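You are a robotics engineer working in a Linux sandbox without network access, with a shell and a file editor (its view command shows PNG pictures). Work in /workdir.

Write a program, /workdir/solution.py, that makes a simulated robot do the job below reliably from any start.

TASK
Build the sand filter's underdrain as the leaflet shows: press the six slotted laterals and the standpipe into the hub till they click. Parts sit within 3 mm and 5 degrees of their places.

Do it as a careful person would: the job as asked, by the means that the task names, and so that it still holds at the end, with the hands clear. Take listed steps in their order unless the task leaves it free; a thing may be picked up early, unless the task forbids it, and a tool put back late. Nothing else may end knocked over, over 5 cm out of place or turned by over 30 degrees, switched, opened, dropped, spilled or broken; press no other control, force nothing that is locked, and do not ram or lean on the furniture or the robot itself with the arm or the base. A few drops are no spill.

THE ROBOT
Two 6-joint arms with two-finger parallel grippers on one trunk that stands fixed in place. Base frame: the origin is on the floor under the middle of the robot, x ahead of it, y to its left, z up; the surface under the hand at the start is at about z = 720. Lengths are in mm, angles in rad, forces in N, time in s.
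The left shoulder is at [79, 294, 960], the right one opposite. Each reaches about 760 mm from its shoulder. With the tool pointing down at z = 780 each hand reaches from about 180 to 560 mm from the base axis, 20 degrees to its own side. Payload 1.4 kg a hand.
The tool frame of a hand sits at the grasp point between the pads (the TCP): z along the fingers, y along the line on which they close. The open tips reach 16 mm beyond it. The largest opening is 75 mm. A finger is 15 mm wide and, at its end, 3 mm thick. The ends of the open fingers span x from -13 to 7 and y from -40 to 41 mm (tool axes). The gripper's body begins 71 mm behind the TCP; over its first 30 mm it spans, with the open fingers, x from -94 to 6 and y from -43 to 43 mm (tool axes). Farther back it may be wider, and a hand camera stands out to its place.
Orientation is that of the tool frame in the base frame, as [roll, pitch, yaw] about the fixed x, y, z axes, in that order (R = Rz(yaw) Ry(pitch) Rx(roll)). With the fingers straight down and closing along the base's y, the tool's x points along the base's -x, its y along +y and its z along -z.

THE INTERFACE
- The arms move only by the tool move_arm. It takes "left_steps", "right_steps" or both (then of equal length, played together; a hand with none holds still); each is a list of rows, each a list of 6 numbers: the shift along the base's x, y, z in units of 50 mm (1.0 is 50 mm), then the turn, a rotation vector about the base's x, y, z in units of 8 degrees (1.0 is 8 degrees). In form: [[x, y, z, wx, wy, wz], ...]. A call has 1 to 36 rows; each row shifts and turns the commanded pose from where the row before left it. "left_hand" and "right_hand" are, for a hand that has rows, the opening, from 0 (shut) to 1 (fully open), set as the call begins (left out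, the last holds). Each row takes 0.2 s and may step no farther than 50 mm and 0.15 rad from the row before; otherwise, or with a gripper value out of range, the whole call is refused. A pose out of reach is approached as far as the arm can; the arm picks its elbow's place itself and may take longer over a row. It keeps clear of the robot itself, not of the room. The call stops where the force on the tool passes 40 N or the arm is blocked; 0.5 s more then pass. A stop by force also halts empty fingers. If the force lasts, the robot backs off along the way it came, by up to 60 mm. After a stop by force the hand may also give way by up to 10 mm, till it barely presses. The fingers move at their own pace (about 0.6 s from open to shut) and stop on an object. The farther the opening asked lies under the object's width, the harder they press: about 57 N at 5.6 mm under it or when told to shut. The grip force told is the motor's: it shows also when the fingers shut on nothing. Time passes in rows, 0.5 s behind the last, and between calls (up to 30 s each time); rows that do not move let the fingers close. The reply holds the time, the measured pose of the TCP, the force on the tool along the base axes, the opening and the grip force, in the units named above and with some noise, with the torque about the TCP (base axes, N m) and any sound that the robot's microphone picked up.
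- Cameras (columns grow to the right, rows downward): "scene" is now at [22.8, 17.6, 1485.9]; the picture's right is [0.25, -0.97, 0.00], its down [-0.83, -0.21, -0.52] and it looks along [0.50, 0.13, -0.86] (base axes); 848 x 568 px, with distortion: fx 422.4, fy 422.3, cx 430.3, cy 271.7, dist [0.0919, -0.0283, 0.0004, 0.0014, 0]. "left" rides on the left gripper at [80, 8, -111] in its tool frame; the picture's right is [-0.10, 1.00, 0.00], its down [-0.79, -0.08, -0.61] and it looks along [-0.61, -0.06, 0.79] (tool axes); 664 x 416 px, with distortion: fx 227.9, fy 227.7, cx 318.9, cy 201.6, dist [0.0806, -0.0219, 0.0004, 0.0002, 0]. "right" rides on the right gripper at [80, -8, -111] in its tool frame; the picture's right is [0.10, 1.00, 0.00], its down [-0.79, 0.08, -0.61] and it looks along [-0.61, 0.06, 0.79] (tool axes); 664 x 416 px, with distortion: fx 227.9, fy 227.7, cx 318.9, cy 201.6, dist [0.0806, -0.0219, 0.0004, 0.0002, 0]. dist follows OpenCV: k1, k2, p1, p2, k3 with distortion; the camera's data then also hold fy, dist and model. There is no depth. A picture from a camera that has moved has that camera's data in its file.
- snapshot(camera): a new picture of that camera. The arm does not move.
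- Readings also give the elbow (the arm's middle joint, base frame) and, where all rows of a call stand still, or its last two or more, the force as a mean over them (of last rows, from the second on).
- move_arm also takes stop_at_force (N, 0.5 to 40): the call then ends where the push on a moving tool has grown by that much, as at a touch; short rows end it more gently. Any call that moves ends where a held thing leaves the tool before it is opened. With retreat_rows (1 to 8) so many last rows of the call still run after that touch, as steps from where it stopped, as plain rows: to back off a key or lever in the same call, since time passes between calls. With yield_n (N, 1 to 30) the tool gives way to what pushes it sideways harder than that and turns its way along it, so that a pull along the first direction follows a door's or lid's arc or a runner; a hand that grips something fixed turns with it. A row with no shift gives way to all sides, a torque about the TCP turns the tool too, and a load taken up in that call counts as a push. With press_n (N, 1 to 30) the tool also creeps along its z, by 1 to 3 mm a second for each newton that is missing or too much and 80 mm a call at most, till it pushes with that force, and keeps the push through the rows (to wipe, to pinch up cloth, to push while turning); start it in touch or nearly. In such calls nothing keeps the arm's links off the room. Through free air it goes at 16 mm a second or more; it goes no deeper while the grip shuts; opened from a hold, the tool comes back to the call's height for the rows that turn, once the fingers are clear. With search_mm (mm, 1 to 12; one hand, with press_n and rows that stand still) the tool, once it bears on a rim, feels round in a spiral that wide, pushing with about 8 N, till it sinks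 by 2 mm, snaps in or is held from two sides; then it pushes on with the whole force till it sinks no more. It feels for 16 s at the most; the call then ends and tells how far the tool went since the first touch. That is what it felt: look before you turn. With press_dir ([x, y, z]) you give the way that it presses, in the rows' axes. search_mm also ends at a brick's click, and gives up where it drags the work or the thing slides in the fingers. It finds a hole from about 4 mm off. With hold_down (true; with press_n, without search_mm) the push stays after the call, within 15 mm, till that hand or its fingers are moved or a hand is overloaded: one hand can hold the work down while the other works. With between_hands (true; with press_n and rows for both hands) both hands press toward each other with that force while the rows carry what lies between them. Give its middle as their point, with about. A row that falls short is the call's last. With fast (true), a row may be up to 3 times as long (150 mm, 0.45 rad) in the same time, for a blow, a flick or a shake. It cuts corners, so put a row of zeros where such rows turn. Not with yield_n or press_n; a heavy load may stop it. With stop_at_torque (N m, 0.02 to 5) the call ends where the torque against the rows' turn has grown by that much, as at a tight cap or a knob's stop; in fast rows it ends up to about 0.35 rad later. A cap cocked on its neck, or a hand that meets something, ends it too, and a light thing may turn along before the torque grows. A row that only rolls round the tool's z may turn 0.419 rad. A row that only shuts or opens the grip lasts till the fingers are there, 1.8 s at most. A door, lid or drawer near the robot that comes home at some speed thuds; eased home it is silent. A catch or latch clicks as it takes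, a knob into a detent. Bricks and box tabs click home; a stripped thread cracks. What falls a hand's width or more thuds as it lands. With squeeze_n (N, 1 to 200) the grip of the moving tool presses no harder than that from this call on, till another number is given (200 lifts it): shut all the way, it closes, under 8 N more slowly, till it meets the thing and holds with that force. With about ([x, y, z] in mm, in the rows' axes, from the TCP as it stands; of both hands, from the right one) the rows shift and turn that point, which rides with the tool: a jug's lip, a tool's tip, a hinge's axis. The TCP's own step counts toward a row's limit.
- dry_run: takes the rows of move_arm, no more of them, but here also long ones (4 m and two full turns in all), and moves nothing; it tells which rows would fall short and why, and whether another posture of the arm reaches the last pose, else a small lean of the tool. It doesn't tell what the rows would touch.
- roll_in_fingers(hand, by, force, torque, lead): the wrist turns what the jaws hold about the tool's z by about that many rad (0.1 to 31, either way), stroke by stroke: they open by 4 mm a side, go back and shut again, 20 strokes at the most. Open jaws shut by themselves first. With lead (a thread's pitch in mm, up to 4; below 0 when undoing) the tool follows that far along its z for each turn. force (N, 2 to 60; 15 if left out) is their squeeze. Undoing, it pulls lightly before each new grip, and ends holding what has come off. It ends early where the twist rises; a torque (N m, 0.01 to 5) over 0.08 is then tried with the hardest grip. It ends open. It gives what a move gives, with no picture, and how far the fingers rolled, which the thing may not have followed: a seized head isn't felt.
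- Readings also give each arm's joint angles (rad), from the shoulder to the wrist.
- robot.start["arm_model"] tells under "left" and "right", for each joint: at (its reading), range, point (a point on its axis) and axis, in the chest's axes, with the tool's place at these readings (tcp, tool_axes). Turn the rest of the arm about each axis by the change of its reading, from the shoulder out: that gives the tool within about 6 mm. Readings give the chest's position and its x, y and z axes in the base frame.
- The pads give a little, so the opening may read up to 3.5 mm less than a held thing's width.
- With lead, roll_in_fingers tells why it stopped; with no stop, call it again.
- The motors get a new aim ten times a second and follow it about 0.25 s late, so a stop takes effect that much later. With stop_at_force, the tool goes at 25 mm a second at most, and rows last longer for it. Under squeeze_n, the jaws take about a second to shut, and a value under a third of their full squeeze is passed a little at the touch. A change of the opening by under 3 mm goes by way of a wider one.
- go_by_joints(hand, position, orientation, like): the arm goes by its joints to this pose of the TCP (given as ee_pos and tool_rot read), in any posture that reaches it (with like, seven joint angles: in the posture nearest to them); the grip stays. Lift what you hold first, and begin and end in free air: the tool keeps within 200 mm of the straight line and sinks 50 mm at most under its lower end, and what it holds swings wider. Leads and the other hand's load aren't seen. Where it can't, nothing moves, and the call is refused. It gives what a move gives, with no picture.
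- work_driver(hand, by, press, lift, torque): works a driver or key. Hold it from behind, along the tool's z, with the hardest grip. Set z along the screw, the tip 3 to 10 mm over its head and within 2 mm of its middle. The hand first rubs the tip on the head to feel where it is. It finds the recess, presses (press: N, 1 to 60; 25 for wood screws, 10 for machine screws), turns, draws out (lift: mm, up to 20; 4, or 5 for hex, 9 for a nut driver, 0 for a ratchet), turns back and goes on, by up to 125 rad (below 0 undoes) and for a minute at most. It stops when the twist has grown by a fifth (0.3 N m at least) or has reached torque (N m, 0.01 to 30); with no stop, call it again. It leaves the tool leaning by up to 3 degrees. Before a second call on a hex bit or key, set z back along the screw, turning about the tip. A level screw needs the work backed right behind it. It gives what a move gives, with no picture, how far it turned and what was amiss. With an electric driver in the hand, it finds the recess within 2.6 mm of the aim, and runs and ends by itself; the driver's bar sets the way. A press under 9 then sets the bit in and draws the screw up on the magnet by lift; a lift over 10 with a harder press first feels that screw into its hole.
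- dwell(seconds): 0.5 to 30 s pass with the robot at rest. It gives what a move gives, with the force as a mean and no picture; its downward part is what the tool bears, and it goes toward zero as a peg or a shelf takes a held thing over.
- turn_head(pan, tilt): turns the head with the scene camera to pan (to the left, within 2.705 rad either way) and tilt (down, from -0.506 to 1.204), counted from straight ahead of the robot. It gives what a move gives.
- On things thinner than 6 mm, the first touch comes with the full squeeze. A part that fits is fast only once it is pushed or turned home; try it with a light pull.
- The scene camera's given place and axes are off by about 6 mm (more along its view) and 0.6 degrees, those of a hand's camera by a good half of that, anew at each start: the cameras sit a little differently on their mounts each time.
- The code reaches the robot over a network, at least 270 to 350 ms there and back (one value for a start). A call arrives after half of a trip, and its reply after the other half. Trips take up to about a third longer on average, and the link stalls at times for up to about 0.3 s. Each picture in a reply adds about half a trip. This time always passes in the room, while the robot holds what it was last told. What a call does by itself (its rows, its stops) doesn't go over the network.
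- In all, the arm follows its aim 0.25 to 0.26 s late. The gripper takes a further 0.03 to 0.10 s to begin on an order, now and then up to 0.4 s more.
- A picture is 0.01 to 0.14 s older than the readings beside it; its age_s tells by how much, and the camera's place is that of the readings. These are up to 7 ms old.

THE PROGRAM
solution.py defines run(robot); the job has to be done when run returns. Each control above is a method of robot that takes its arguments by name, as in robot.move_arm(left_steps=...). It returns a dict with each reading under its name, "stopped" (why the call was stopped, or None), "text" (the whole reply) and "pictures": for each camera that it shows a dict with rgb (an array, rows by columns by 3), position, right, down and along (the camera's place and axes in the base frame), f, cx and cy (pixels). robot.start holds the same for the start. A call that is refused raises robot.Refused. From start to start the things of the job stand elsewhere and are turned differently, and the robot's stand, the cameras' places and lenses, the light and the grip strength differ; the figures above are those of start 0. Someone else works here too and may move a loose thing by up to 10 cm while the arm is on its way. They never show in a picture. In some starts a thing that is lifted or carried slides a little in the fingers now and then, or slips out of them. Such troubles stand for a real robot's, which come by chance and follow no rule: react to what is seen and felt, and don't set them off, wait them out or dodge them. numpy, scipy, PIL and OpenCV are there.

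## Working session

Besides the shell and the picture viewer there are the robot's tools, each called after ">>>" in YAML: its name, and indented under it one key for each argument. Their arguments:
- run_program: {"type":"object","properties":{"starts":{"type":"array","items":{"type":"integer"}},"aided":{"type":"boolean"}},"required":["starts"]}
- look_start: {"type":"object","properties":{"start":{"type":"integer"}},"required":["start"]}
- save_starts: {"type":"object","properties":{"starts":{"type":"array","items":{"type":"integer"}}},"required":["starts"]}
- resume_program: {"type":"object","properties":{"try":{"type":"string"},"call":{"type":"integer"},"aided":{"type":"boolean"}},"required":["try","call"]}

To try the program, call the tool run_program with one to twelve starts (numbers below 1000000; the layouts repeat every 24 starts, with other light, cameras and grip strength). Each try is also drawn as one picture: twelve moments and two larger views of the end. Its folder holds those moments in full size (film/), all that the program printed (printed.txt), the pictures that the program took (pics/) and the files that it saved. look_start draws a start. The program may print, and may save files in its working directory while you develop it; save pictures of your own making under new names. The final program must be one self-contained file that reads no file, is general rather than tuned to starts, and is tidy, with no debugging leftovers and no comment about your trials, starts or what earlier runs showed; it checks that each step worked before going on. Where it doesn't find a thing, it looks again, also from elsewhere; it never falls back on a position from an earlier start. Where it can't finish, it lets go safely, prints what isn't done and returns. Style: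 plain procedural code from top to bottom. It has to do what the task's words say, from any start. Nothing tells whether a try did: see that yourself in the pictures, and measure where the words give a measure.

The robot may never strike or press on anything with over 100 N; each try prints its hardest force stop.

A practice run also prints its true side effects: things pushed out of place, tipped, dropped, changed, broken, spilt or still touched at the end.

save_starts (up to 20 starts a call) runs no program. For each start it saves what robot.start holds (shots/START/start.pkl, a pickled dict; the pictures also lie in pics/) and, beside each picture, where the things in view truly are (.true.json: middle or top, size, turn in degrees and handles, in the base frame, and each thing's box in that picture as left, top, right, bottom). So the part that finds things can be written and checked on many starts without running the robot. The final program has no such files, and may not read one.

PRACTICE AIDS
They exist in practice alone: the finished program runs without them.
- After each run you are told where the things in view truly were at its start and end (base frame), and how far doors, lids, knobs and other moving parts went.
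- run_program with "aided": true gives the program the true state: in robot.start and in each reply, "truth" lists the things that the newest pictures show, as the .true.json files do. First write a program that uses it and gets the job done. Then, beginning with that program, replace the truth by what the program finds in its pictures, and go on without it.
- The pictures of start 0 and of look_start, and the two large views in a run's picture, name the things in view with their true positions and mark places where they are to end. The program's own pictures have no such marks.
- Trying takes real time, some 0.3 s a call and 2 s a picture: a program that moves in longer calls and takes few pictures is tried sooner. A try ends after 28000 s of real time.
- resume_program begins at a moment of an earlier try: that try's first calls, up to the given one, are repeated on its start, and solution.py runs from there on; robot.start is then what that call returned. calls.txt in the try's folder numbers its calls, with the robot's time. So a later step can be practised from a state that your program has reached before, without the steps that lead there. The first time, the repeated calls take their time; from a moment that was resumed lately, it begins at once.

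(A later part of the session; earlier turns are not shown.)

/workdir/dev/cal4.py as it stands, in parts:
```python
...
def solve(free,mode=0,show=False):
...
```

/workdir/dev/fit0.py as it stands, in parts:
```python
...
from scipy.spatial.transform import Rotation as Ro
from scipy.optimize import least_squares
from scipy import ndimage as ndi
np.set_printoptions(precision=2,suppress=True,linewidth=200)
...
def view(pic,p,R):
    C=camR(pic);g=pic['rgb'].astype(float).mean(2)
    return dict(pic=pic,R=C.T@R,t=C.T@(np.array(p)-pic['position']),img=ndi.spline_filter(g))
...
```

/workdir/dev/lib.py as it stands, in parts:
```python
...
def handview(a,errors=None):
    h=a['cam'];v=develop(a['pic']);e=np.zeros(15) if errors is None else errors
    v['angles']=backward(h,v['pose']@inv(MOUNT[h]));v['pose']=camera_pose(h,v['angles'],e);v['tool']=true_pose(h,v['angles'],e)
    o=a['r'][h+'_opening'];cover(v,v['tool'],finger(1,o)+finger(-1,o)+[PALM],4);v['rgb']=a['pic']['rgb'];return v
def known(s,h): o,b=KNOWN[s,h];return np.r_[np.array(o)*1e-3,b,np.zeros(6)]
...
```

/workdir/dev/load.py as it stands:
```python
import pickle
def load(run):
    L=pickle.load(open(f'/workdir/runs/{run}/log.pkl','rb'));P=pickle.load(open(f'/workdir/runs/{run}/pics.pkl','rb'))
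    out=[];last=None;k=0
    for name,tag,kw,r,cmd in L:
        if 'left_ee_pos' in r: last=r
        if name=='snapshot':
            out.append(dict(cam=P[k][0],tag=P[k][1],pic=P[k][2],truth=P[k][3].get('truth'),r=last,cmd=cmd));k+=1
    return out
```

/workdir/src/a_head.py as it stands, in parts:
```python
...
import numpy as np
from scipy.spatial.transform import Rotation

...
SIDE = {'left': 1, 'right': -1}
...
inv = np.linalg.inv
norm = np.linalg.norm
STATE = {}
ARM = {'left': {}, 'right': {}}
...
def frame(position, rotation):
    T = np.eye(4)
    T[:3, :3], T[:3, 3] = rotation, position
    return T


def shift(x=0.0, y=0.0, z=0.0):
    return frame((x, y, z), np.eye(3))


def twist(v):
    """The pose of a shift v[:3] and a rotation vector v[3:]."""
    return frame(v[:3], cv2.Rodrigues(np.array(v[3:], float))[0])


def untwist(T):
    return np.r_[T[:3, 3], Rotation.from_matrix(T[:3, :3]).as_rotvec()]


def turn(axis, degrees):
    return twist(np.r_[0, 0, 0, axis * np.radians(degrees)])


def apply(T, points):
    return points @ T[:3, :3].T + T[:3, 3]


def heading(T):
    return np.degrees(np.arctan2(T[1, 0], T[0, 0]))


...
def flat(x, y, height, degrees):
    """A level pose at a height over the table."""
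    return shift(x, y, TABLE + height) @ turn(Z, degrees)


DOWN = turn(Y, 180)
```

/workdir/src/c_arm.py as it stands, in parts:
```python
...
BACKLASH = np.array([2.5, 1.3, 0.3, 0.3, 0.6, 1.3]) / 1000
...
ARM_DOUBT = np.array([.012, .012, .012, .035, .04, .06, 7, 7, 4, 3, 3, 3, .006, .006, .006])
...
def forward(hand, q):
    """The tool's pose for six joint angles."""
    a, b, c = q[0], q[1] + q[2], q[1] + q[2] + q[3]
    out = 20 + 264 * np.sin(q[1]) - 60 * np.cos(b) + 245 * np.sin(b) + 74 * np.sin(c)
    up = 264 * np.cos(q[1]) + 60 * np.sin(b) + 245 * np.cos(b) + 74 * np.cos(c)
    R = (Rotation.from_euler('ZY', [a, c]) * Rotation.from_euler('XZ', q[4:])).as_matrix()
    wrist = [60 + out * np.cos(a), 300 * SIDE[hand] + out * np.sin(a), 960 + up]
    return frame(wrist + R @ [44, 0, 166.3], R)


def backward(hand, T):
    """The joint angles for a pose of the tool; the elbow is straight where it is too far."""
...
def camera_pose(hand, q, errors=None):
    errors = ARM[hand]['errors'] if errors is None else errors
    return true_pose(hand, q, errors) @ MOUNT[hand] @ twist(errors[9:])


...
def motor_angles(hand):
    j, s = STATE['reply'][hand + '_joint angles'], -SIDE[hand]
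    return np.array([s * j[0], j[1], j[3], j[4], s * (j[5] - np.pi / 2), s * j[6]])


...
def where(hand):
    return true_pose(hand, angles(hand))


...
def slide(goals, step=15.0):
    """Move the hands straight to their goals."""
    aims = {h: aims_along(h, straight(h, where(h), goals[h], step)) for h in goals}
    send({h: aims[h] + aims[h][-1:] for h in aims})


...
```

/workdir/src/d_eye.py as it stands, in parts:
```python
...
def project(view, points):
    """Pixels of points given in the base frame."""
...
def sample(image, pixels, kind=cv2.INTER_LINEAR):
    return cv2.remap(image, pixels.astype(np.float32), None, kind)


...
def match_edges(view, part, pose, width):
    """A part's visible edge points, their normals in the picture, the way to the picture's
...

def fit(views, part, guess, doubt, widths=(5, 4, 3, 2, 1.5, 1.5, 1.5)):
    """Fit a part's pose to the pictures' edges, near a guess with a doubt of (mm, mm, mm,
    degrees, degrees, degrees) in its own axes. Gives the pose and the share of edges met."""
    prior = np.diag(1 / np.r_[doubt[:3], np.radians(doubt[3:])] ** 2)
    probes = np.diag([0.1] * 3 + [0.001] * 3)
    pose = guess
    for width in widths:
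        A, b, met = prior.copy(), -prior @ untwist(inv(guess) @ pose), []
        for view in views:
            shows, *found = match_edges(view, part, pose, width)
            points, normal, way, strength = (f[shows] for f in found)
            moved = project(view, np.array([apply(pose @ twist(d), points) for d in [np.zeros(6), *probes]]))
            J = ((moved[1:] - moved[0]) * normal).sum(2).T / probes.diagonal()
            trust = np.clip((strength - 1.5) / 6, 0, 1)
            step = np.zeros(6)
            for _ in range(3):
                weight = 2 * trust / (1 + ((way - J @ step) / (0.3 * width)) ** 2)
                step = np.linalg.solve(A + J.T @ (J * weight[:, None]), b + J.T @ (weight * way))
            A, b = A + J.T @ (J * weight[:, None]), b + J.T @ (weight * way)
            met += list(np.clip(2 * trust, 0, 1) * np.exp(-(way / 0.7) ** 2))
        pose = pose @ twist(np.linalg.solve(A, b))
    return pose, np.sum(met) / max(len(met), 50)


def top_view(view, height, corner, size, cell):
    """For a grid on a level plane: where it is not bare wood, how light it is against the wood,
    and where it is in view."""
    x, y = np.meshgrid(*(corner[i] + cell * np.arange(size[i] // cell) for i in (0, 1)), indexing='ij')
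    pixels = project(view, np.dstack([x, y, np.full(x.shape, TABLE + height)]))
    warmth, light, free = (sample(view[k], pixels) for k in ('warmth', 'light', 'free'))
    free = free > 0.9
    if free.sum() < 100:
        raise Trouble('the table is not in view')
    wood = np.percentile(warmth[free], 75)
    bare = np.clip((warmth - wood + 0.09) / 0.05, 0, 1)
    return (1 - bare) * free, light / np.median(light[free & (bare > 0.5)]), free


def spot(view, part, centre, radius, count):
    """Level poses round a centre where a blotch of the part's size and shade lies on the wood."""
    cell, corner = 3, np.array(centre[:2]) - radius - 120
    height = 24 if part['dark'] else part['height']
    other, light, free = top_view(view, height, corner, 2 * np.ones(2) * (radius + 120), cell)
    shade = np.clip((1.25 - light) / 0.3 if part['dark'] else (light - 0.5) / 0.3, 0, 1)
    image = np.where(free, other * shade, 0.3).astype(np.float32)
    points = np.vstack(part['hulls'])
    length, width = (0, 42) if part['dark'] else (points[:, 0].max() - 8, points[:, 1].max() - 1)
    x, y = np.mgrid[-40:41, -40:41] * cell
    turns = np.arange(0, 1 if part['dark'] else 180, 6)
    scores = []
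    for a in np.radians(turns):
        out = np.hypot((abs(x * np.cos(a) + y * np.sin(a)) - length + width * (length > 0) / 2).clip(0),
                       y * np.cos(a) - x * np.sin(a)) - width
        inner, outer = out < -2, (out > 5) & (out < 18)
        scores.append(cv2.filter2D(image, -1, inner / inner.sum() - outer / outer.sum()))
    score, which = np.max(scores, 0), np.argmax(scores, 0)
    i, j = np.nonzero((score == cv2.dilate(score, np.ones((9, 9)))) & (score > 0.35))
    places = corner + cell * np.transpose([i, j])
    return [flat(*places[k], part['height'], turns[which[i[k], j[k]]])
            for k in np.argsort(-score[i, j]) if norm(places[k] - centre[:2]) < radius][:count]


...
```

View /tmp/a.png

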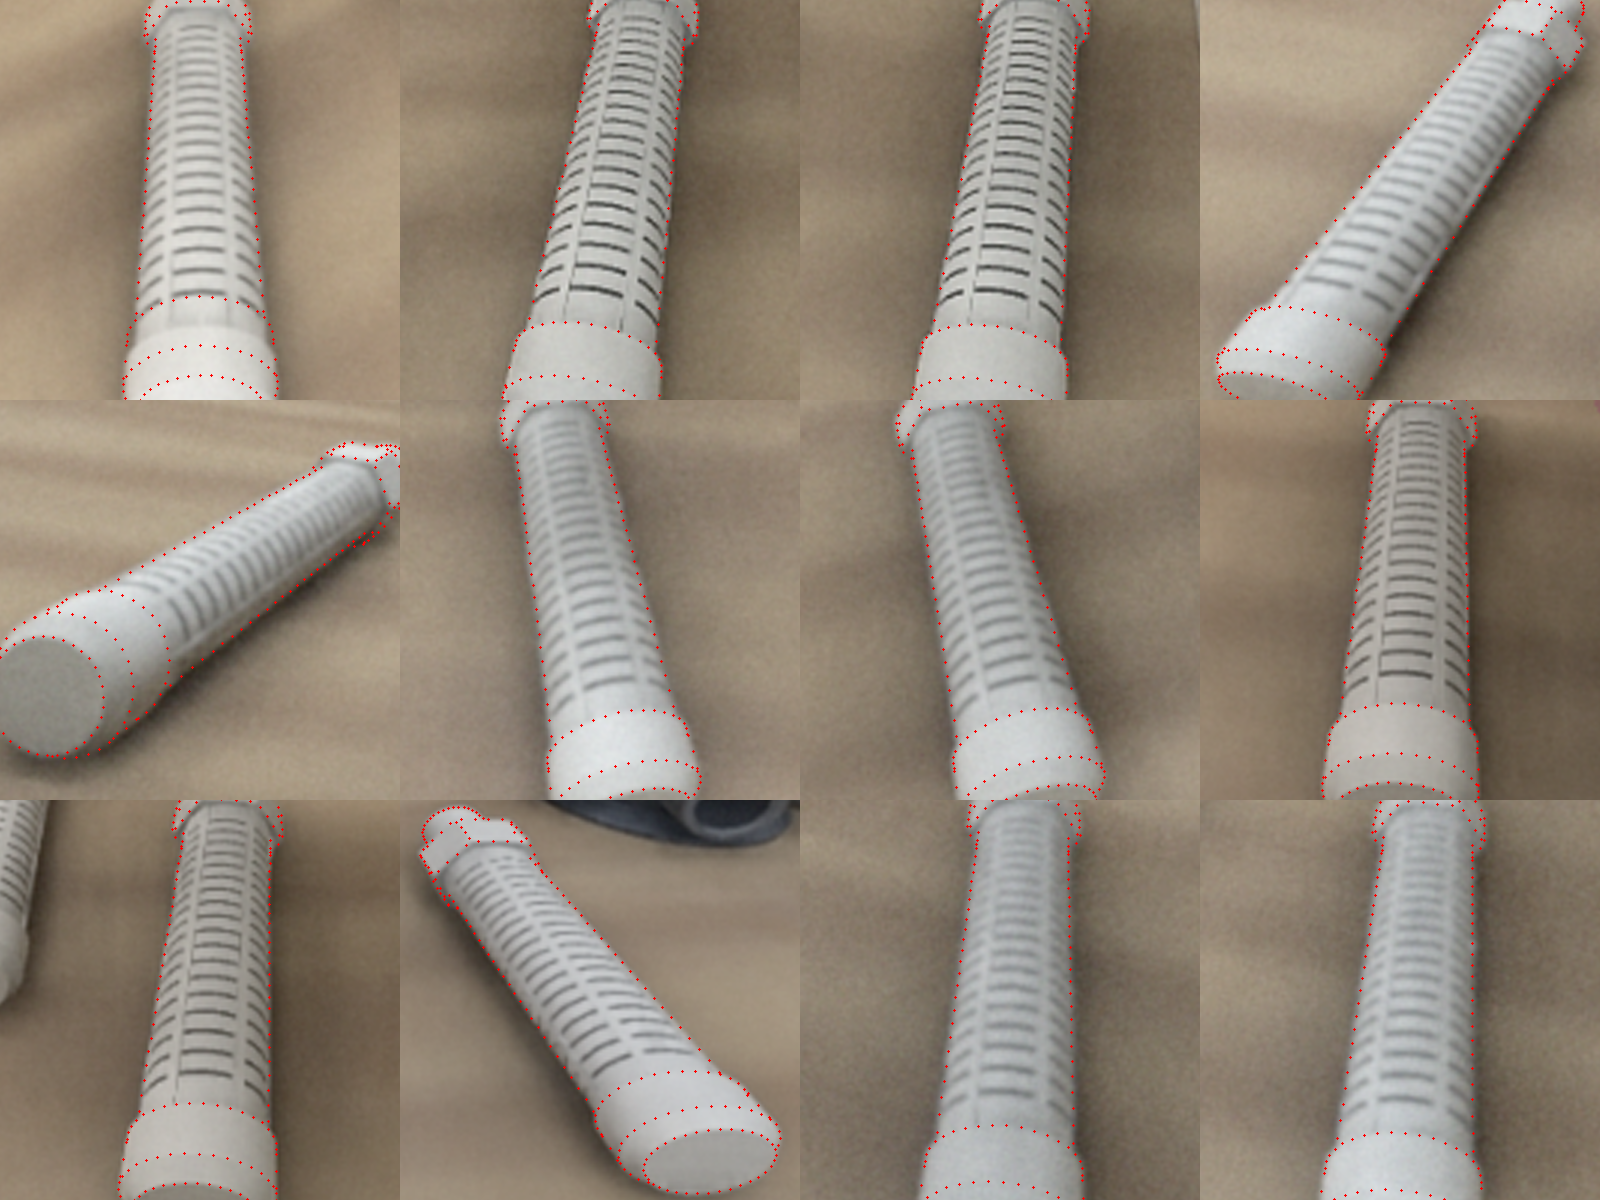

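```bash
cd /workdir; python - <<'E'
import json,glob
d=json.load(open(glob.glob('shots/3/pics/*scene*.true.json')[0]));d=d if isinstance(d,list) else d.get('things',d)
for t in d: print(t)
E
cat runs/010_start3/printed.txt | tail -30 | cut -c1-300; grep -h "heard" -r runs/009_start22/*.txt | head
```

```text
{'name': 'filter hub', 'centre': [523.0, 40.0, 749.0], 'size': [90.0, 89.0, 58.0], 'yaw': 162.0, 'tilt': 0, 'foot_top_z': [720.0, 778.0], 'box': [330, 175, 374, 217]}
{'name': 'slotted lateral', 'centre': [401.0, 335.0, 734.0], 'size': [32.0, 28.0, 120.0], 'yaw': -124.0, 'tilt': 90, 'foot_top_z': [720.0, 748.0], 'box': [206, 245, 246, 297]}
{'name': 'slotted lateral', 'centre': [323.0, 222.0, 734.0], 'size': [32.0, 28.0, 120.0], 'yaw': -90.0, 'tilt': 90, 'foot_top_z': [720.0, 748.0], 'box': [275, 264, 295, 319]}
{'name': 'slotted lateral', 'centre': [375.0, 148.0, 734.0], 'size': [32.0, 28.0, 120.0], 'yaw': -91.0, 'tilt': 90, 'foot_top_z': [720.0, 748.0], 'box': [307, 236, 327, 288]}
{'name': 'slotted lateral', 'centre': [404.0, -248.0, 734.0], 'size': [32.0, 28.0, 120.0], 'yaw': -111.0, 'tilt': 90, 'foot_top_z': [720.0, 748.0], 'box': [472, 191, 488, 238]}
{'name': 'slotted lateral', 'centre': [361.0, -334.0, 734.0], 'size': [32.0, 28.0, 120.0], 'yaw': -81.0, 'tilt': 90, 'foot_top_z': [720.0, 748.0], 'box': [505, 198, 538, 245]}
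{'name': 'slotted lateral', 'centre': [331.0, -424.0, 734.0], 'size': [32.0, 28.0, 120.0], 'yaw': -71.0, 'tilt': 90, 'foot_top_z': [720.0, 748.0], 'box': [541, 202, 582, 246]}
{'name': 'standpipe', 'centre': [536.0, -358.0, 748.0], 'size': [40.0, 40.0, 199.0], 'yaw': -2.0, 'tilt': 90, 'foot_top_z': [726.0, 770.0], 'box': [466, 142, 538, 171]}
{'name': 'hose cuff', 'centre': [385.0, 560.0, 748.0], 'size': [46.0, 46.0, 56.0], 'yaw': -90.0, 'tilt': 0, 'foot_top_z': [720.0, 776.0], 'box': [82, 287, 130, 316]}
{'name': 'vacuum head wheel', 'centre': [506.0, 500.0, 748.0], 'size': [38.0, 44.0, 44.0], 'yaw': -90.0, 'tilt': 3, 'foot_top_z': [725.0, 771.0], 'box': [128, 231, 153, 253]}
{'name': 'hinge pin', 'centre': [283.0, 576.0, 730.0], 'size': [59.0, 20.0, 21.0], 'yaw': -90.0, 'tilt': 18, 'foot_top_z': [717.0, 743.0], 'box': [82, 344, 122, 359]}
{'name': 'vacuum head wheel', 'centre': [504.0, 560.0, 748.0], 'size': [38.0, 44.0, 44.0], 'yaw': -90.0, 'tilt': 3, 'foot_top_z': [725.0, 771.0], 'box': [96, 238, 122, 260]}
{'name': 'vacuum head wheel', 'centre': [506.0, 620.0, 748.0], 'size': [38.0, 44.0, 44.0], 'yaw': -90.0, 'tilt': 3, 'foot_top_z': [725.0, 771.0], 'box': [63, 251, 88, 265]}
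{'name': 'pipe rest', 'centre': [538.0, -358.0, 727.0], 'size': [140.0, 60.0, 14.0], 'yaw': -92.0, 'tilt': 0, 'foot_top_z': [720.0, 734.0], 'box': [479, 160, 536, 178]}
{'name': 'wheel rest', 'centre': [505.0, 590.0, 725.0], 'size': [240.0, 52.0, 10.0], 'yaw': -90.0, 'tilt': 0, 'foot_top_z': [720.0, 730.0], 'box': [36, 232, 165, 280]}
{'name': 'vacuum head wheel', 'centre': [506.0, 680.0, 748.0], 'size': [38.0, 44.0, 44.0], 'yaw': -90.0, 'tilt': 3, 'foot_top_z': [725.0, 771.0], 'box': [29, 250, 60, 272]}
zero lead
    t 54.2 [-1. -4.  7.  6.  3.  2.] lead [ 1.  4. -7. -6. -3. -2.]
    t 55.5 [-3. -4.  7.  6.  3.  2.] lead [ 3.  4. -7. -6. -3. -2.]
    t 56.9 [-3. -4.  7.  6.  3.  2.] lead [ 3.  4. -7. -6. -3. -2.]
    t 59.7 [-3. -4.  7.  6.  3.  2.] lead [ 3.  4. -7. -6. -3. -2.]
joints
    t 62.5 [  6.   9. -13. -11.  44.  75.] lead [ -6.  -9.  13.  11. -44. -75.]
    t 63.8 [  1.   9. -11. -10.  16.   9.] lead [ -1.  -9.  11.  10. -16.  -9.]
    t 65.2 [  1.   9. -11. -10.  16.   9.] lead [ -1.  -9.  11.  10. -16.  -9.]
    t 68.0 [  1.   9. -10. -10.  16.   9.] lead [ -1.  -9.  10.  10. -16.  -9.]
still row
    t 70.4 [  1.   9. -10. -10.  16.   9.] lead [ -1.  -9.  10.  10. -16.  -9.]
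    t 71.7 [  1.   9. -10. -10.  16.   9.] lead [ -1.  -9.  10.  10. -16.  -9.]
    t 73.1 [  1.   9. -10. -10.  16.   9.] lead [ -1.  -9.  10.  10. -16.  -9.]
    t 75.9 [  1.   9.  -8. -10.  14.   9.] lead [ -1.  -9.   8.  10. -14.  -9.]
joints
    t 78.7 [  3. -13.  13.  -8. -29. -41.] lead [ -3.  13. -13.   8.  29.  41.]
    t 80.0 [  3. -13.  13.  -8. -12.  -8.] lead [ -3.  13. -13.   8.  12.   8.]
    t 81.4 [  3. -13.  13.  -8. -12.  -8.] lead [ -3.  13. -13.   8.  12.   8.]
    t 84.2 [  3. -13.  11.  -8. -12.  -6.] lead [ -3.  13. -11.   8.  12.   6.]
still row
    t 86.6 [  3. -13.  11.  -8. -10.  -6.] lead [ -3.  13. -11.   8.  10.   6.]
    t 88.0 [  3. -11.  11.  -8. -10.  -6.] lead [ -3.  11. -11.   8.  10.   6.]
    t 89.3 [  3. -11.  11.  -8. -10.  -6.] lead [ -3.  11. -11.   8.  10.   6.]
    t 92.1 [  3. -11.   9.  -8. -10.  -6.] lead [-3. 11. -9.  8. 10.  6.]
small joints
    t 94.5 [  8. -18.  15.  -2.  -9.  -2.] lead [ -8.  18. -15.   2.   9.   2.]
    t 95.9 [  6. -16.  13.  -2.  -9.  -2.] lead [ -6.  16. -13.   2.   9.   2.]
    t 97.2 [  6. -16.  13.  -2.  -9.  -2.] lead [ -6.  16. -13.   2.   9.   2.]
    t 100.1 [  6. -16.  12.  -2.  -9.  -2.] lead [ -6.  16. -12.   2.   9.   2.]
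!! None ['heard: snap']
!! None ['heard: snap']
!! stopped in row 5 (left hand): the force on the tool passed its limit at 40 N (the readings are from after the stop); the commanded pose is now the measured one ['heard: pop', 'stops so far: 2, the hardest at 40 N']
```

```bash
cd /workdir; cat > src/b_parts.py <<'E'
# ---------------------------------------------------------------- the parts

def across(axis):
    u = np.cross(axis, Z if abs(axis[2]) < 0.9 else Y)
    return u / norm(u), np.cross(axis, u / norm(u))


def ring(axis, at, radius, lift=0.0, count=36):
    """Points of a circle round an axis, each with its tangent."""
    u, v = across(axis)
    a = np.arange(count)[:, None] * 2 * np.pi / count
    return np.hstack([Z * lift + axis * at + radius * (np.cos(a) * u + np.sin(a) * v),
                      np.cos(a) * v - np.sin(a) * u])


def segment(p, q, count=4):
    s = (np.arange(count)[:, None] + 0.5) / count
    return np.hstack([p + (q - p) * s, np.tile((q - p) / norm(q - p), (count, 1))])


def shape(name, edges, rods, fillers, **more):
    """Sharp edges, and cylinders (axis, from, to, radius, lift); fillers only hide things."""
    solids = rods + fillers
    hulls = [np.vstack([ring(a, s, r, lift, 12)[:, :3] for s in (s0, s1)])
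             for a, s0, s1, r, lift in solids]
    skin = np.vstack([ring(a, s, r, lift, 8)[:, :3] for a, s0, s1, r, lift in solids
                      for s in np.linspace(s0, s1, int((s1 - s0) / 20) + 2)])
    return dict(name=name, edges=np.vstack(edges), rods=rods, solids=solids, hulls=hulls,
                skin=skin, **more)


def hub_shape(filled=(), topped=False):
    """The hub, with laterals in these sockets and perhaps the standpipe."""
    edges = [ring(Z, 3, 45), ring(Z, 35.3, 29.1), ring(Z, 57.7, 23.4), ring(Z, 56.3, 16.5)]
    rods, fillers = [(Z, 0.5, 3, 45, 0), (Z, 4, 35.3, 29.1, 0), (Z, 35.3, 56.6, 23.4, 0)], []
    for k in range(6):
        axis = turn(Z, 60 * k)[:3, 0]
        edges += [ring(axis, 49.7, 13.7, 21, 24), ring(axis, 50.2, 11.2, 21, 24)]
        rods.append((axis, 26.5, 49.5, 13.7, 21))
        if k in filled:
            edges.append(ring(axis, 150, 14.1, 21, 24))
            rods += [(axis, 62, 142, 12.6, 21), (axis, 142, 150, 14.1, 21)]
            fillers += [(axis, 48, 63, 15.5, 21), (axis, 149, 153, 12, 21)]
    if topped:
        rods.append((Z, 58, 236, 20, 0))
    return shape('hub', edges, rods, fillers, height=0, period=60, filled=filled)


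def lateral_shape(r0=11.61, c0=3.11, rcap=14.47, lcap=11.2, rbody=12.97, h0=33.4, h1=45.5, af=14.38, rs=10, c1=1.3, r1=9.77, e0=-60, e1=60):
    corners = [apply(turn(X, 60 * k), Y * af / np.cos(np.pi / 6)) for k in range(7)]
    edges = [ring(X, e0, r0), ring(X, c0 - 60, rcap), ring(X, lcap - 60, rcap), ring(X, e1, r1)]
    for p, q in zip(corners, corners[1:]):
        edges += [segment(p + X * h0, p + X * h1), segment(p + X * h0, q + X * h0),
                  segment(p + X * h1, q + X * h1)]
    rods = [(X, c0 - 60, lcap - 60, rcap, 0), (X, lcap - 60, h0, rbody, 0), (X, h1, 60 - c1, rs, 0)]
    fillers = [(X, h0, h1, af + 0.3, 0), (X, e0, c0 - 59, r0 + 0.5, 0), (X, 58, e1, r1 + 0.3, 0)]
    return shape('lateral', edges, rods, fillers, height=14, period=360)


def pipe_shape(r=20, b0=17, b1=29, ls=21, rs=16, c1=1.5, r1=15, ln=99.5):
    edges = [ring(X, -ln, r), ring(X, b0 - ln, r), ring(X, b1 - ln, r),
             ring(X, ln - ls, r), ring(X, ln, r1)]
    rods = [(X, -ln, ln - ls, r, 0), (X, ln - ls, ln - c1, rs, 0)]
    return shape('standpipe', edges, rods, [(X, ln - 3, ln, r1 + 0.3, 0)], height=26, period=360)


HUB, LATERAL, PIPE = hub_shape(), lateral_shape(), pipe_shape()
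SOCKETS = [turn(Z, 60 * k) @ shift(94, 0, 21) @ turn(Z, 180) for k in range(6)]
TOP_SOCKET = shift(z=136.5) @ turn(Y, 90)


def finger(side, opening):
    """Corners of a finger in the tool frame: its thin end, then its base."""
    end = [(7, 0, 16), (-8, 0, 16), (7, 3, 16), (-8, 3, 16)]
    knee = [(7, 0, -16), (-38, 0, -16), (7, 6, -16), (-38, 6, -16)]
    base = [(7, 0, -62), (-92, 0, -45), (7, 25, -55), (7, 25, -66), (-92, 25, -45)]
    return [(np.array(p, float) + Y * opening / 2) * (1, side, 1) for p in (end + knee, knee + base)]


PALM = np.array(list(itertools.product((8, -94), (-45, 45), (-62, -101))), float)

E
python - <<'E'
s=open('/workdir/src/d_eye.py').read()
i=s.index('def top_view')
s=s[:i]+'''def seek(view, part, guess, radius, doubt):
    """Fit a part that may lie within a radius of the guess, across the line of sight."""
    shows, points, normal = match_edges(view, part, guess, 1)[:3]
    if shows.sum() < 20:
        return guess, 0.0
    ray = guess[:3, 3] - view['pose'][:3, 3]
    steps = np.arange(-radius, radius + 1, 2.5)
    shifts = np.array(list(itertools.product(steps, steps))) @ across(ray / norm(ray))
    pixels = project(view, apply(guess, points[shows]) + shifts[:, None])
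    slopes = [sample(view['slopes'], pixels + normal[shows] * d) for d in (-1.5, 0, 1.5)]
    strength = norm((np.reshape(slopes, (3, len(shifts), -1, 2, 2)) * normal[shows, None]).sum(4), axis=3)
    score = (strength.max(0).clip(1, 8) * sample(view['free'], pixels)).mean(1).astype(np.float32)
    peaks = score * (score == cv2.dilate(score.reshape(len(steps), -1), np.ones((3, 3))).ravel())
    return max((fit([view], part, shift(*shifts[k]) @ guess, doubt) for k in np.argsort(-peaks)[:4]),
               key=lambda t: t[1])


'''+s[i:]
s=s.replace("part['dark']","part is HUB")
open('/workdir/src/d_eye.py','w').write(s)
E
cd dev; cat > t5.py <<'E'
from lib import *
from load import load
old=pickle.load(open('/tmp/hubposes.pkl','rb'));AA={s:load(f'006_start{s}') for s in (22,7,8)}
rng=np.random.default_rng(0);bad=0;t0=time.time()
for (s,i,hub),p in old:
    a=AA[s][i];v=handview(a);pt=v['pose']@inv(handview(a,known(s,a['cam']))['pose'])@p
    g=shift(*rng.normal(0,6,2))@hub@turn(Z,rng.normal(0,2))
    r,q=seek(v,HUB,g,45,(15,15,15,5,5,8));r,q=fit([v],HUB,r,(15,15,15,5,5,8),(2,1.5,1.5))
    d=untwist(inv(pt)@r)*[1,1,1,57,57,57]
    if abs(d).max()>2: print(s,i,untwist(inv(pt)@g)*[1,1,1,57,57,57],d,round(q,2))
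print((time.time()-t0)/len(old))
E
python t5.py
```

```text
22 22 [  5.79 -26.9    3.73  -4.91   2.26   1.41] [ 4.56 -5.91 -4.09 -7.16  2.22 -1.01] 0.29
22 24 [  8.96 -20.5   -8.11  -4.34   2.85   0.84] [ 3.28 -2.53 -5.88 -2.34 -0.09  0.46] 0.38
22 30 [ 12.78 -24.59   7.09  -5.61   1.43   1.17] [ 8.01 -3.55 -2.65 -4.16 -0.95  1.47] 0.33
22 34 [  3.99 -14.63  -6.72  -4.56   2.48  -0.91] [ 5.29 -0.98 -0.62 -2.69  1.21 -0.24] 0.31
7 3 [16.74  4.45  7.78  2.23 -0.6  -6.33] [ 0.39  4.41  2.11  4.06 -0.62 -2.99] 0.38
7 5 [ 6.54  5.01  5.09  2.18 -1.17 -7.89] [-0.09 -0.03  2.18 -1.36 -0.33 -6.55] 0.42
7 9 [ 6.22 23.15  5.48  3.14 -2.11 -6.06] [-0.2   0.76  1.5  -0.27 -0.37 -4.19] 0.39
7 11 [ 8.03  2.26  6.5   5.03 -2.71 -0.67] [ 1.19  1.52 -0.2   4.9   1.42 -1.  ] 0.32
7 14 [ 9.22 18.38 -3.42  3.4  -4.32 -5.48] [ 1.64  0.43  0.15  0.38 -4.24 -4.26] 0.29
7 31 [-12.24  -2.97  -6.71  -0.73   0.98  -6.77] [-1.23  0.23  1.44  0.04  0.32 -3.29] 0.44
8 12 [ 15.11 -13.22   3.5    0.84  -0.67   0.05] [ 2.24 -4.53  5.54  3.71 -1.04 -2.28] 0.36
0.2175237082299732
```

```bash
cd /workdir; python - <<'E'
s=open('/workdir/src/d_eye.py').read()
i=s.index('def fit(');j=s.index('def top_view')
s=s[:i]+'''def fit(views, part, guess, doubt, widths=(6, 5, 4, 3, 2, 1.5, 1.5), start=None):
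    """Fit a part's pose to the pictures' edges, near a guess with a doubt of (mm, mm, mm,
    degrees, degrees, degrees) in its own axes. Gives the pose and the share of edges met."""
    prior = np.diag(1 / np.r_[doubt[:3], np.radians(doubt[3:])] ** 2)
    probes = np.diag([0.1] * 3 + [0.001] * 3)
    pose = guess if start is None else start
    for width in widths:
        A, b, met = prior.copy(), -prior @ untwist(inv(guess) @ pose), []
        for view in views:
            shows, *found = match_edges(view, part, pose, width)
            points, normal, way, strength = (f[shows] for f in found)
            moved = project(view, np.array([apply(pose @ twist(d), points) for d in [np.zeros(6), *probes]]))
            J = ((moved[1:] - moved[0]) * normal).sum(2).T / probes.diagonal()
            trust = np.clip((strength - 1.5) / 6, 0, 1)
            step = np.zeros(6)
            for _ in range(3):
                weight = 2 * trust / (1 + ((way - J @ step) / (0.3 * width)) ** 2)
                step = np.linalg.solve(A + J.T @ (J * weight[:, None]), b + J.T @ (weight * way))
            A, b = A + J.T @ (J * weight[:, None]), b + J.T @ (weight * way)
            met += list(np.clip(2 * trust, 0, 1) * np.exp(-(way / 0.7) ** 2))
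        pose = pose @ twist(np.linalg.solve(A, b))
    return pose, np.sum(met) / max(len(met), 50)


def polish(views, part, guess, doubt):
    """Fit, then try afresh from beside the best pose for as long as that meets more edges."""
    pose, quality = fit(views, part, guess, doubt)
    hops = np.diag(np.r_[np.minimum(doubt[:3], 5), np.radians(np.minimum(doubt[3:], 4))])
    for _ in range(3):
        tries = [fit(views, part, guess, doubt, (4, 3, 2, 1.5, 1.5), pose @ twist(hop)) for hop in [*hops, *-hops]]
        other, better = max(tries, key=lambda t: t[1])
        if better < quality + 0.015:
            break
        pose, quality = other, better
    return fit(views, part, guess, doubt, (1.5, 1.5, 1.5), pose)


def seek(view, part, guess, radius, doubt):
    """Fit a part that may lie within a radius of the guess, across the line of sight."""
    shows, points, normal = match_edges(view, part, guess, 1)[:3]
    if shows.sum() < 20:
        return guess, 0.0
    ray = guess[:3, 3] - view['pose'][:3, 3]
    steps = np.arange(-radius, radius + 1, 2.5)
    shifts = np.array(list(itertools.product(steps, steps))) @ across(ray / norm(ray))
    pixels = project(view, apply(guess, points[shows]) + shifts[:, None])
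    slopes = [sample(view['slopes'], pixels + normal[shows] * d) for d in (-1.5, 0, 1.5)]
    strength = norm((np.reshape(slopes, (3, len(shifts), -1, 2, 2)) * normal[shows, None]).sum(4), axis=3)
    score = (strength.max(0).clip(1, 8) * sample(view['free'], pixels)).mean(1).astype(np.float32)
    peaks = score * (score == cv2.dilate(score.reshape(len(steps), -1), np.ones((3, 3))).ravel())
    return max((fit([view], part, shift(*shifts[k]) @ guess, doubt) for k in np.argsort(-peaks)[:4]),
               key=lambda t: t[1])


'''+s[j:]
open('/workdir/src/d_eye.py','w').write(s)
E
cd dev; sed -i 's/r,q=fit(\[v\],HUB,r,(15,15,15,5,5,8),(2,1.5,1.5))/r,q=polish([v],HUB,r,(15,15,15,5,5,8))/' t5.py; python t5.py
cat > e9.py <<'E'
def run(robot):
    import pickle
    STATE.update(robot=robot, reply=robot.start, clicks=0)
    STATE['scene shift']=np.eye(4)
    for h in ARM:
        ARM[h].update(errors=np.zeros(15), way=np.zeros(6), part=None, adrift=False)
        ARM[h]['aim']=motor_angles(h)
    robot.turn_head(pan=0.05, tilt=1.0)
    slide({h: shift(130, 570*SIDE[h], 950) @ turn(Z, 60*SIDE[h]) @ DOWN for h in ARM}, 30)
    r=robot.snapshot(camera='scene')
    pickle.dump((dict(r['pictures']['scene']), r.get('truth')), open('scene.pkl','wb'))
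    print([where(h)[:3,3].round(1) for h in ARM])
E
cd ..; cat src/a_head.py src/b_parts.py src/c_arm.py src/d_eye.py dev/e9.py > solution.py
```

```text
0.4115777129218692
```

```bash
cd /workdir; python - <<'E'
s=open('/workdir/src/c_arm.py').read()
old=s[s.index("    R = (Rotation.from_euler('ZY'"):s.index("    wrist = [60")]
s=s.replace(old,"    R = np.linalg.multi_dot([cv2.Rodrigues(v)[0] for v in (a * Z, c * Y, q[4] * X, q[5] * Z)])\n")
open('/workdir/src/c_arm.py','w').write(s)
s=open('/workdir/src/a_head.py').read()
s=s.replace("from scipy.spatial","from scipy.optimize import least_squares\nfrom scipy.spatial")
open('/workdir/src/a_head.py','w').write(s)
E
cd dev; cat > t6.py <<'E'
from lib import *
from load import load
import os
if not os.path.exists('/tmp/sight.pkl'):
    old=pickle.load(open('/tmp/hubposes.pkl','rb'));AA={s:load(f'006_start{s}') for s in (22,7,8)};S={}
    for (s,i,hub),p in old:
        a=AA[s][i];v=handview(a,known(s,a['cam']));r,q=polish([v],HUB,p,(15,15,15,5,5,8))
        way=np.sign(backward(a['cam'],frame(*a['cmd'][a['cam']]))-v['angles'])
        S.setdefault((s,a['cam']),[]).append((v['angles']-BACKLASH*way,inv(v['pose'])@r,hub))
    pickle.dump(S,open('/tmp/sight.pkl','wb'))
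S=pickle.load(open('/tmp/sight.pkl','rb'))
def resid(x,h,L,prior=True):
    e=x[:15]*ARM_DOUBT;hub=flat(x[15],x[16],0,x[17]);out=[x[:15],(x[15:17]-L[0][2][:2,3])/1,[x[18]/5]]
    for q,C,_ in L:
        C=C@shift(z=30);C[:3,3]*=1+x[18]/100;cam=camera_pose(h,q,e);P=cam@C;ray=P[:3,3]-cam[:3,3];ray/=norm(ray)
        M=np.array([*across(ray),ray]);d=untwist(P@inv(hub@shift(z=30)))[3:]
        out+=[M@(P[:3,3]-(hub@shift(z=30))[:3,3])/[.3,.3,.6],np.degrees(d)/.4]
    return np.concatenate(out)
E={}
for (s,h),L in S.items():
    t0=time.time();x=np.r_[np.zeros(15),L[0][2][:2,3],heading(L[0][2]),0]
    r=least_squares(resid,x,args=(h,L),loss='soft_l1');R=r.fun[18:].reshape(-1,6)*[.3,.3,.6,.4,.4,.4]
    print(s,h,(r.x[:15]*ARM_DOUBT*np.r_[[1000]*6,[1]*6,[1000]*3]).round(1),'scale%',r.x[18].round(2),'rms',R.std(0),'yaw',round(r.x[17]-heading(L[0][2]),2),round(time.time()-t0,1))
    E[s,h]=r.x[:15]*ARM_DOUBT
pickle.dump(E,open('/tmp/err.pkl','wb'))
E
python t6.py
```

```text
22 left [  2.3   2.8   9.1 -17.    1.7 -68.9  -1.9   4.9   2.4  -2.    1.1   3.9   0.2   7.8   5.9] scale% -0.76 rms [0.33 0.24 0.43 0.27 0.24 0.24] yaw 0.03 0.6
22 right [  1.3   3.4   5.8  43.2  71.  -16.8   6.1   9.4  -1.   -1.4   0.7   3.8  -0.5  -1.7  -0.7] scale% -0.33 rms [0.35 0.16 0.32 0.13 0.2  0.1 ] yaw -0.73 0.7
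7 left [ 1.6  2.7 12.3 20.5  5.5 88.1  8.5 -1.7  1.9 -1.8  3.2  0.7 -4.5  3.4  5.2] scale% -1.46 rms [0.45 0.27 0.52 0.09 0.18 0.21] yaw 0.36 0.6
7 right [-2.8  5.7  7.7  2.1 18.9 43.8  1.8 -0.8  1.   0.5 -5.1  0.7  3.9 -3.3 -2.2] scale% -0.17 rms [0.65 0.24 0.26 0.27 0.34 0.22] yaw 0.33 0.5
8 left [  2.5  -1.4   5.4 -34.7  23.   23.8  -6.6   3.1   2.1  -4.9  -3.9  -4.2   2.8   0.3   2.2] scale% -0.69 rms [0.26 0.21 0.37 0.18 0.27 0.2 ] yaw -0.5 0.6
8 right [ -1.6  12.9  -7.9 -11.6  -1.2  15.6  -3.2  -5.   -0.4   1.7  -1.7   8.8 -11.3   3.4   1.6] scale% -3.07 rms [0.97 0.34 0.41 0.24 0.36 0.24] yaw 0.2 0.7
```

```bash
cd /workdir/dev; cat cal2.py | head -30; cat cal5.py | head -50; cat >> t6.py <<'E'
    if (s,h) in((8,'right'),(7,'right')):print(np.c_[R,[l[0] for l in L]])
E
python t6.py | tail -34
```

```text
from fit0 import *
exec(open('kin.py').read())
CAM = {h: (np.array([80.3, 8 * SIDE[h], -110.4]), Ro.from_matrix(np.array([[-.0975 * SIDE[h], .9952, 0], [-.7872, -.0771 * SIDE[h], -.6118], [-.6089, -.0597 * SIDE[h], .791]]).T).as_matrix()) for h in SIDE}
out=pickle.load(open('/tmp/cal1.pkl','rb'))
th=np.arange(6)*np.pi/3
PT=np.vstack([np.c_[48*np.cos(th),48*np.sin(th),0*th+24],np.c_[22*np.cos(th),22*np.sin(th),0*th+58],np.c_[44*np.cos(th),44*np.sin(th),0*th+3]])
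def grav(h,q):
    def U(q):
        A = rz(q[0]); B = A @ ry(q[1]); C = B @ ry(q[2]); D = C @ ry(q[3]); R = D @ rx(q[4]) @ rz(q[5])
        e=B[:,2]*264;w=e+C@[-60,0,245];w2=w+D[:,2]*74
        return 9.81e-3*(1.3*e[2]/2+1.0*(e+w)[2]/2+.45*(w+w2)[2]/2+.4*w2[2]+.8*(w2+R@[10,0,70])[2])
    return np.array([-(U(q+1e-4*e)-U(q))/1e-4 for e in np.eye(6)])
D=[]
for run,V in out.items():
    for h in SIDE:
        W=[v for v in V if v['a']['cam']==h]
        for v in W:
            v['q']=joints(h,v['a']['r']);v['g']=grav(h,v['q']);v['lead']=ik(h,*v['a']['cmd'][h])-v['q'];v['o']=proj(v['pic'],PT@v['R'].T+v['t'])
        D.append((run,h,W))
def res1(h,W,x,s):
    r=[]
    for v in W:
        q=v['q']+x[:6]*1e-3+s[1:7]*v['g']*1e-3+s[7:13]*np.sign(v['lead'])*1e-3+s[13:19]*np.tanh(v['g']/.03)*1e-3
        p,R=fk(h,q);c,C=CAM[h];eye=p+R@(c+x[6:9]);Cw=R@C@rv(x[9:12]*1e-3)
        P=(PT*(1+s[0]*1e-2))@Rz(v['yaw']+x[15]).T+v['c']+x[12:15]
        r.append((proj(v['pic'],(P-eye)@Cw)-v['o']).ravel())
    return np.concatenate(r)
def solve(free,sub=D,show=True):
    def res(z):
        s=np.zeros(19);s[free]=z[:len(free)];X=z[len(free):].reshape(-1,16)
from cal4 import *
solve([0,7,8,9,10,11,12],2);solve([0,2,3,4,5,7,8,9,10,11,12,16,17,18],2,True)  File "/workdir/dev/t6.py", line 26
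    if (s,h) in((8,'right'),(7,'right')):print(np.c_[R,[l[0] for l in L]])
IndentationError: unexpected indent
```

```bash
cd /workdir/dev; sed -i '$ d' t6.py; sed -i "s/^    E\[s,h\]=r.x\[:15\]\*ARM_DOUBT/&\n    if (s,h) in((8,'right'),):print(np.c_[R,[l[0] for l in L]])/" t6.py; python t6.py | tail -15; cat cal4.py | head -40; timeout 200 python cal5.py | tail -20
```

```text
8 right [ -1.6  12.9  -7.9 -11.6  -1.2  15.6  -3.2  -5.   -0.4   1.7  -1.7   8.8 -11.3   3.4   1.6] scale% -3.07 rms [0.97 0.34 0.41 0.24 0.36 0.24] yaw 0.2 0.7
[[ 0.26 -0.27 -0.4   0.02  0.33  0.03  0.84  1.04  0.99  0.25  0.15  0.27]
 [-0.19 -0.02 -0.51 -0.38  1.03 -0.23  0.89  1.22  0.69  0.44  0.46  0.72]
 [-0.3  -0.07  0.46  0.34 -0.12  0.02  0.67  1.04  1.1   0.15 -0.27  0.29]
 [ 3.41  0.12  0.42  0.    0.41 -0.4   0.8   0.92  1.23  0.14  0.06  0.42]
 [ 0.11 -0.14  0.25  0.08  0.06  0.41  0.74  1.15  0.72  0.53  0.    0.64]
 [-0.08  0.94 -0.15  0.63 -0.12  0.47  0.64  1.09  0.93  0.48 -0.74 -1.25]
 [-0.12  0.28 -0.55  0.09 -0.08 -0.1   0.65  1.19  0.67  0.51 -0.48 -0.19]
 [ 1.28 -0.48 -0.11 -0.01  0.19 -0.06  0.88  1.23  0.59  0.54  0.04 -0.32]
 [-0.12  0.03 -0.07  0.01  0.19 -0.01  0.83  0.99  1.07  0.28 -0.12 -0.55]
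 [-0.12  0.08 -0.68 -0.16  0.79 -0.34  0.91  1.06  0.91  0.49  0.51  1.14]
 [-0.34  0.34  0.13  0.07  0.25  0.2   0.78  1.18  0.62  0.63  0.07  0.57]
 [ 0.38 -0.1   0.66  0.26 -0.2  -0.15  0.72  1.17  0.76  0.38 -0.27  0.  ]
 [ 0.04  0.07  0.52  0.18 -0.19  0.07  0.74  1.17  0.81  0.32 -0.17  0.14]
 [-0.57 -0.41  0.01  0.39 -0.07  0.17  0.77  1.09  0.98  0.28 -0.33 -0.61]]
from cal2 import *
for run,h,W in D:
    for v in W:
        pic=v['pic'];C=camR(pic);R=C@CAM[h][1].T;p=np.array(pic['position'])-R@CAM[h][0]
        v['q0']=v['q'];v['q']=ik(h,p,R);v['g']=grav(h,v['q']);v['ctr']=v['R']@[0,0,30]+v['t']
    print(run,h,np.abs([v['q']-v['q0'] for v in W]).max(0)*1000)
def res1(h,W,x,s,mode):
    r=[]
    for v in W:
        q=v['q']+x[:6]*1e-3+s[1:7]*v['g']*1e-3+s[7:13]*np.sign(v['lead'])*1e-3+s[13:19]*np.tanh(v['g']/.03)*1e-3
        p,R=fk(h,q)
        if mode: R=rv(x[16:19]*1e-3)@R if mode==1 else R;p=p+x[19:22]
        c,C=CAM[h];eye=p+R@(c+x[6:9]);Cw=R@C@rv(x[9:12]*1e-3)
        d=Cw.T@(v['c']+[0,0,30]+x[12:15]-eye)-v['ctr']*(1+s[0]*1e-2)
        u=v['ctr']/np.linalg.norm(v['ctr']);a,b=basis(u)
        w=Ro.from_matrix(Cw.T@Rz(v['yaw']+x[15])@v['R'].T).as_rotvec()*57.3
        r.append([d@a/.5,d@b/.5,d@u/1.5,w@a/1.2,w@b/1.2,w@u/.5])
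    return np.array(r)
def solve(free,mode=0,show=False):
    N=22
    def res(z):
        s=np.zeros(19);s[free]=z[:len(free)];X=z[len(free):].reshape(-1,N)
        return np.concatenate([np.r_[res1(h,W,x,s,mode).ravel(),x/np.r_[[50]*6,[3]*3,[7]*3,.3,.3,.2,.3,[50]*3,[8]*3]] for (run,h,W),x in zip(D,X)]+[z[:len(free)]/100])
    z=np.zeros(len(free)+N*len(D))
    for it in range(5):
        r=res(z);J=np.array([(res(z+1e-3*e)-r)/1e-3 for e in np.eye(len(z))]).T;w=1/np.sqrt(1+(r/3)**2*(it>1));z=z-np.linalg.lstsq(J*w[:,None],r*w,rcond=None)[0]
    s=np.zeros(19);s[free]=z[:len(free)];print('scale',s[0].round(2),'flex',s[1:7],'lead',s[7:13],'play',s[13:],'cost',(res(z)**2).sum())
    for (run,h,W),x in zip(D,z[len(free):].reshape(-1,N)):
        r=res1(h,W,x,s,mode)*[.5,.5,1.5,1.2,1.2,.5];print(' ',run,h,'rms',np.sqrt((r*r).mean(0)).round(1),x[:6].round(0),x[6:9].round(1),x[9:12].round(0),x[12:16].round(1),x[16:].round(0))
        if show: print(r.round(1).T)
if __name__=='__main__':
    solve([0]);solve([0,2,3,4,5,7,8,9,10,11,12,16,17,18]);solve([0],1);solve([0],2)
[[ 0.4 -0.  -0.8  0.4 -0.   2.2 -0.  -0.9 -0.1  0.2 -0.2  0.4 -0.2 -0.2]
 [ 0.7  0.5 -0.2 -0.5  0.3  0.3 -0.1  0.3 -0.7  0.2  0.   0.2 -0.6 -0.2]
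 [ 1.   0.7 -0.2 -3.3 -2.9  0.5 -0.6 -0.2  1.6  0.4  1.3 -0.8  0.2  1.1]
 [-0.1  0.6 -0.2  1.1 -1.9  0.2  1.5  1.  -0.1 -0.4 -0.5  1.7 -1.2 -0.4]
 [-1.9  0.7  1.2 -0.7 -3.1  0.5  0.4 -0.3 -3.1  1.   0.  -0.2  0.2  0.3]
 [-0.3  0.3  0.3 -0.8 -0.1  0.5 -0.1 -0.5 -0.2  0.4  0.3 -0.5  0.9  0.2]]
  006_start8 left rms [0.3 0.3 0.3 0.5 0.5 0.3] [ 14.   7.  -3. -38.  24.  25.] [ 5.3 -4.1 -3. ] [ 2. -1.  3.] [ 0.   0.  -0.  -0.1] [-0.  0.  0. -9. -2.  1.]
[[ 0.2 -0.1 -0.1 -0.   0.4 -0.3 -0.3  0.  -0.1  0.7 -0.5  0.2 -0.3  0.4]
 [ 0.3 -0.1 -0.3  0.6  0.1  0.1 -0.2 -0.  -0.3  0.1 -0.6 -0.1  0.3  0.1]
 [-0.1 -0.5  0.1  0.3 -0.3 -0.2 -0.2 -0.5  0.6 -0.1 -0.2 -0.2 -0.   0.4]
 [ 0.9 -0.2  0.1  0.1  0.7  0.9  0.3  0.2 -0.2  0.2  0.1  0.8  0.7 -0.1]
 [-0.   0.4 -0.2  0.  -0.8  0.3  0.5 -0.1 -0.4 -1.2 -0.   0.4 -0.2  0. ]
 [ 0.1  0.2 -0.1 -0.2 -0.1 -0.2  0.  -0.  -0.1 -0.1 -0.2  0.7  0.5 -0.1]]
  006_start8 right rms [1.1 0.7 0.5 1.5 0.6 0.3] [ -7.   3.  -5. -15.  -7.  13.] [-2.   3.   2.8] [-12.   1.  -1.] [0. 0. 0. 0.] [-0.  0. -0. -5. -4. -7.]
[[-0.7 -0.2  1.1 -3.5 -0.1 -0.   0.5  1.  -0.1  0.1  0.2 -0.5 -0.  -0.1]
 [-0.3 -0.6 -0.1  0.7  0.2 -0.7  2.1  0.7 -0.5 -0.  -0.2 -0.  -0.3  0.4]
 [ 0.6 -0.4 -0.3 -0.3 -0.5  0.   0.4  0.1 -1.   1.3  0.4 -0.2  0.1 -0.3]
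 [ 0.3 -0.   0.5  0.7  0.6 -0.9  2.7  0.1 -0.2 -0.2  0.6 -0.1  0.5  4.6]
 [ 0.1  0.1 -1.1 -1.3  0.8  0.1  0.1 -0.   0.5 -0.4  0.7  0.2 -0.1  0.2]
 [-0.   0.   0.1 -0.1 -0.   0.8  0.   0.  -0.2 -0.4 -0.2  0.1  0.2 -0.3]]
```

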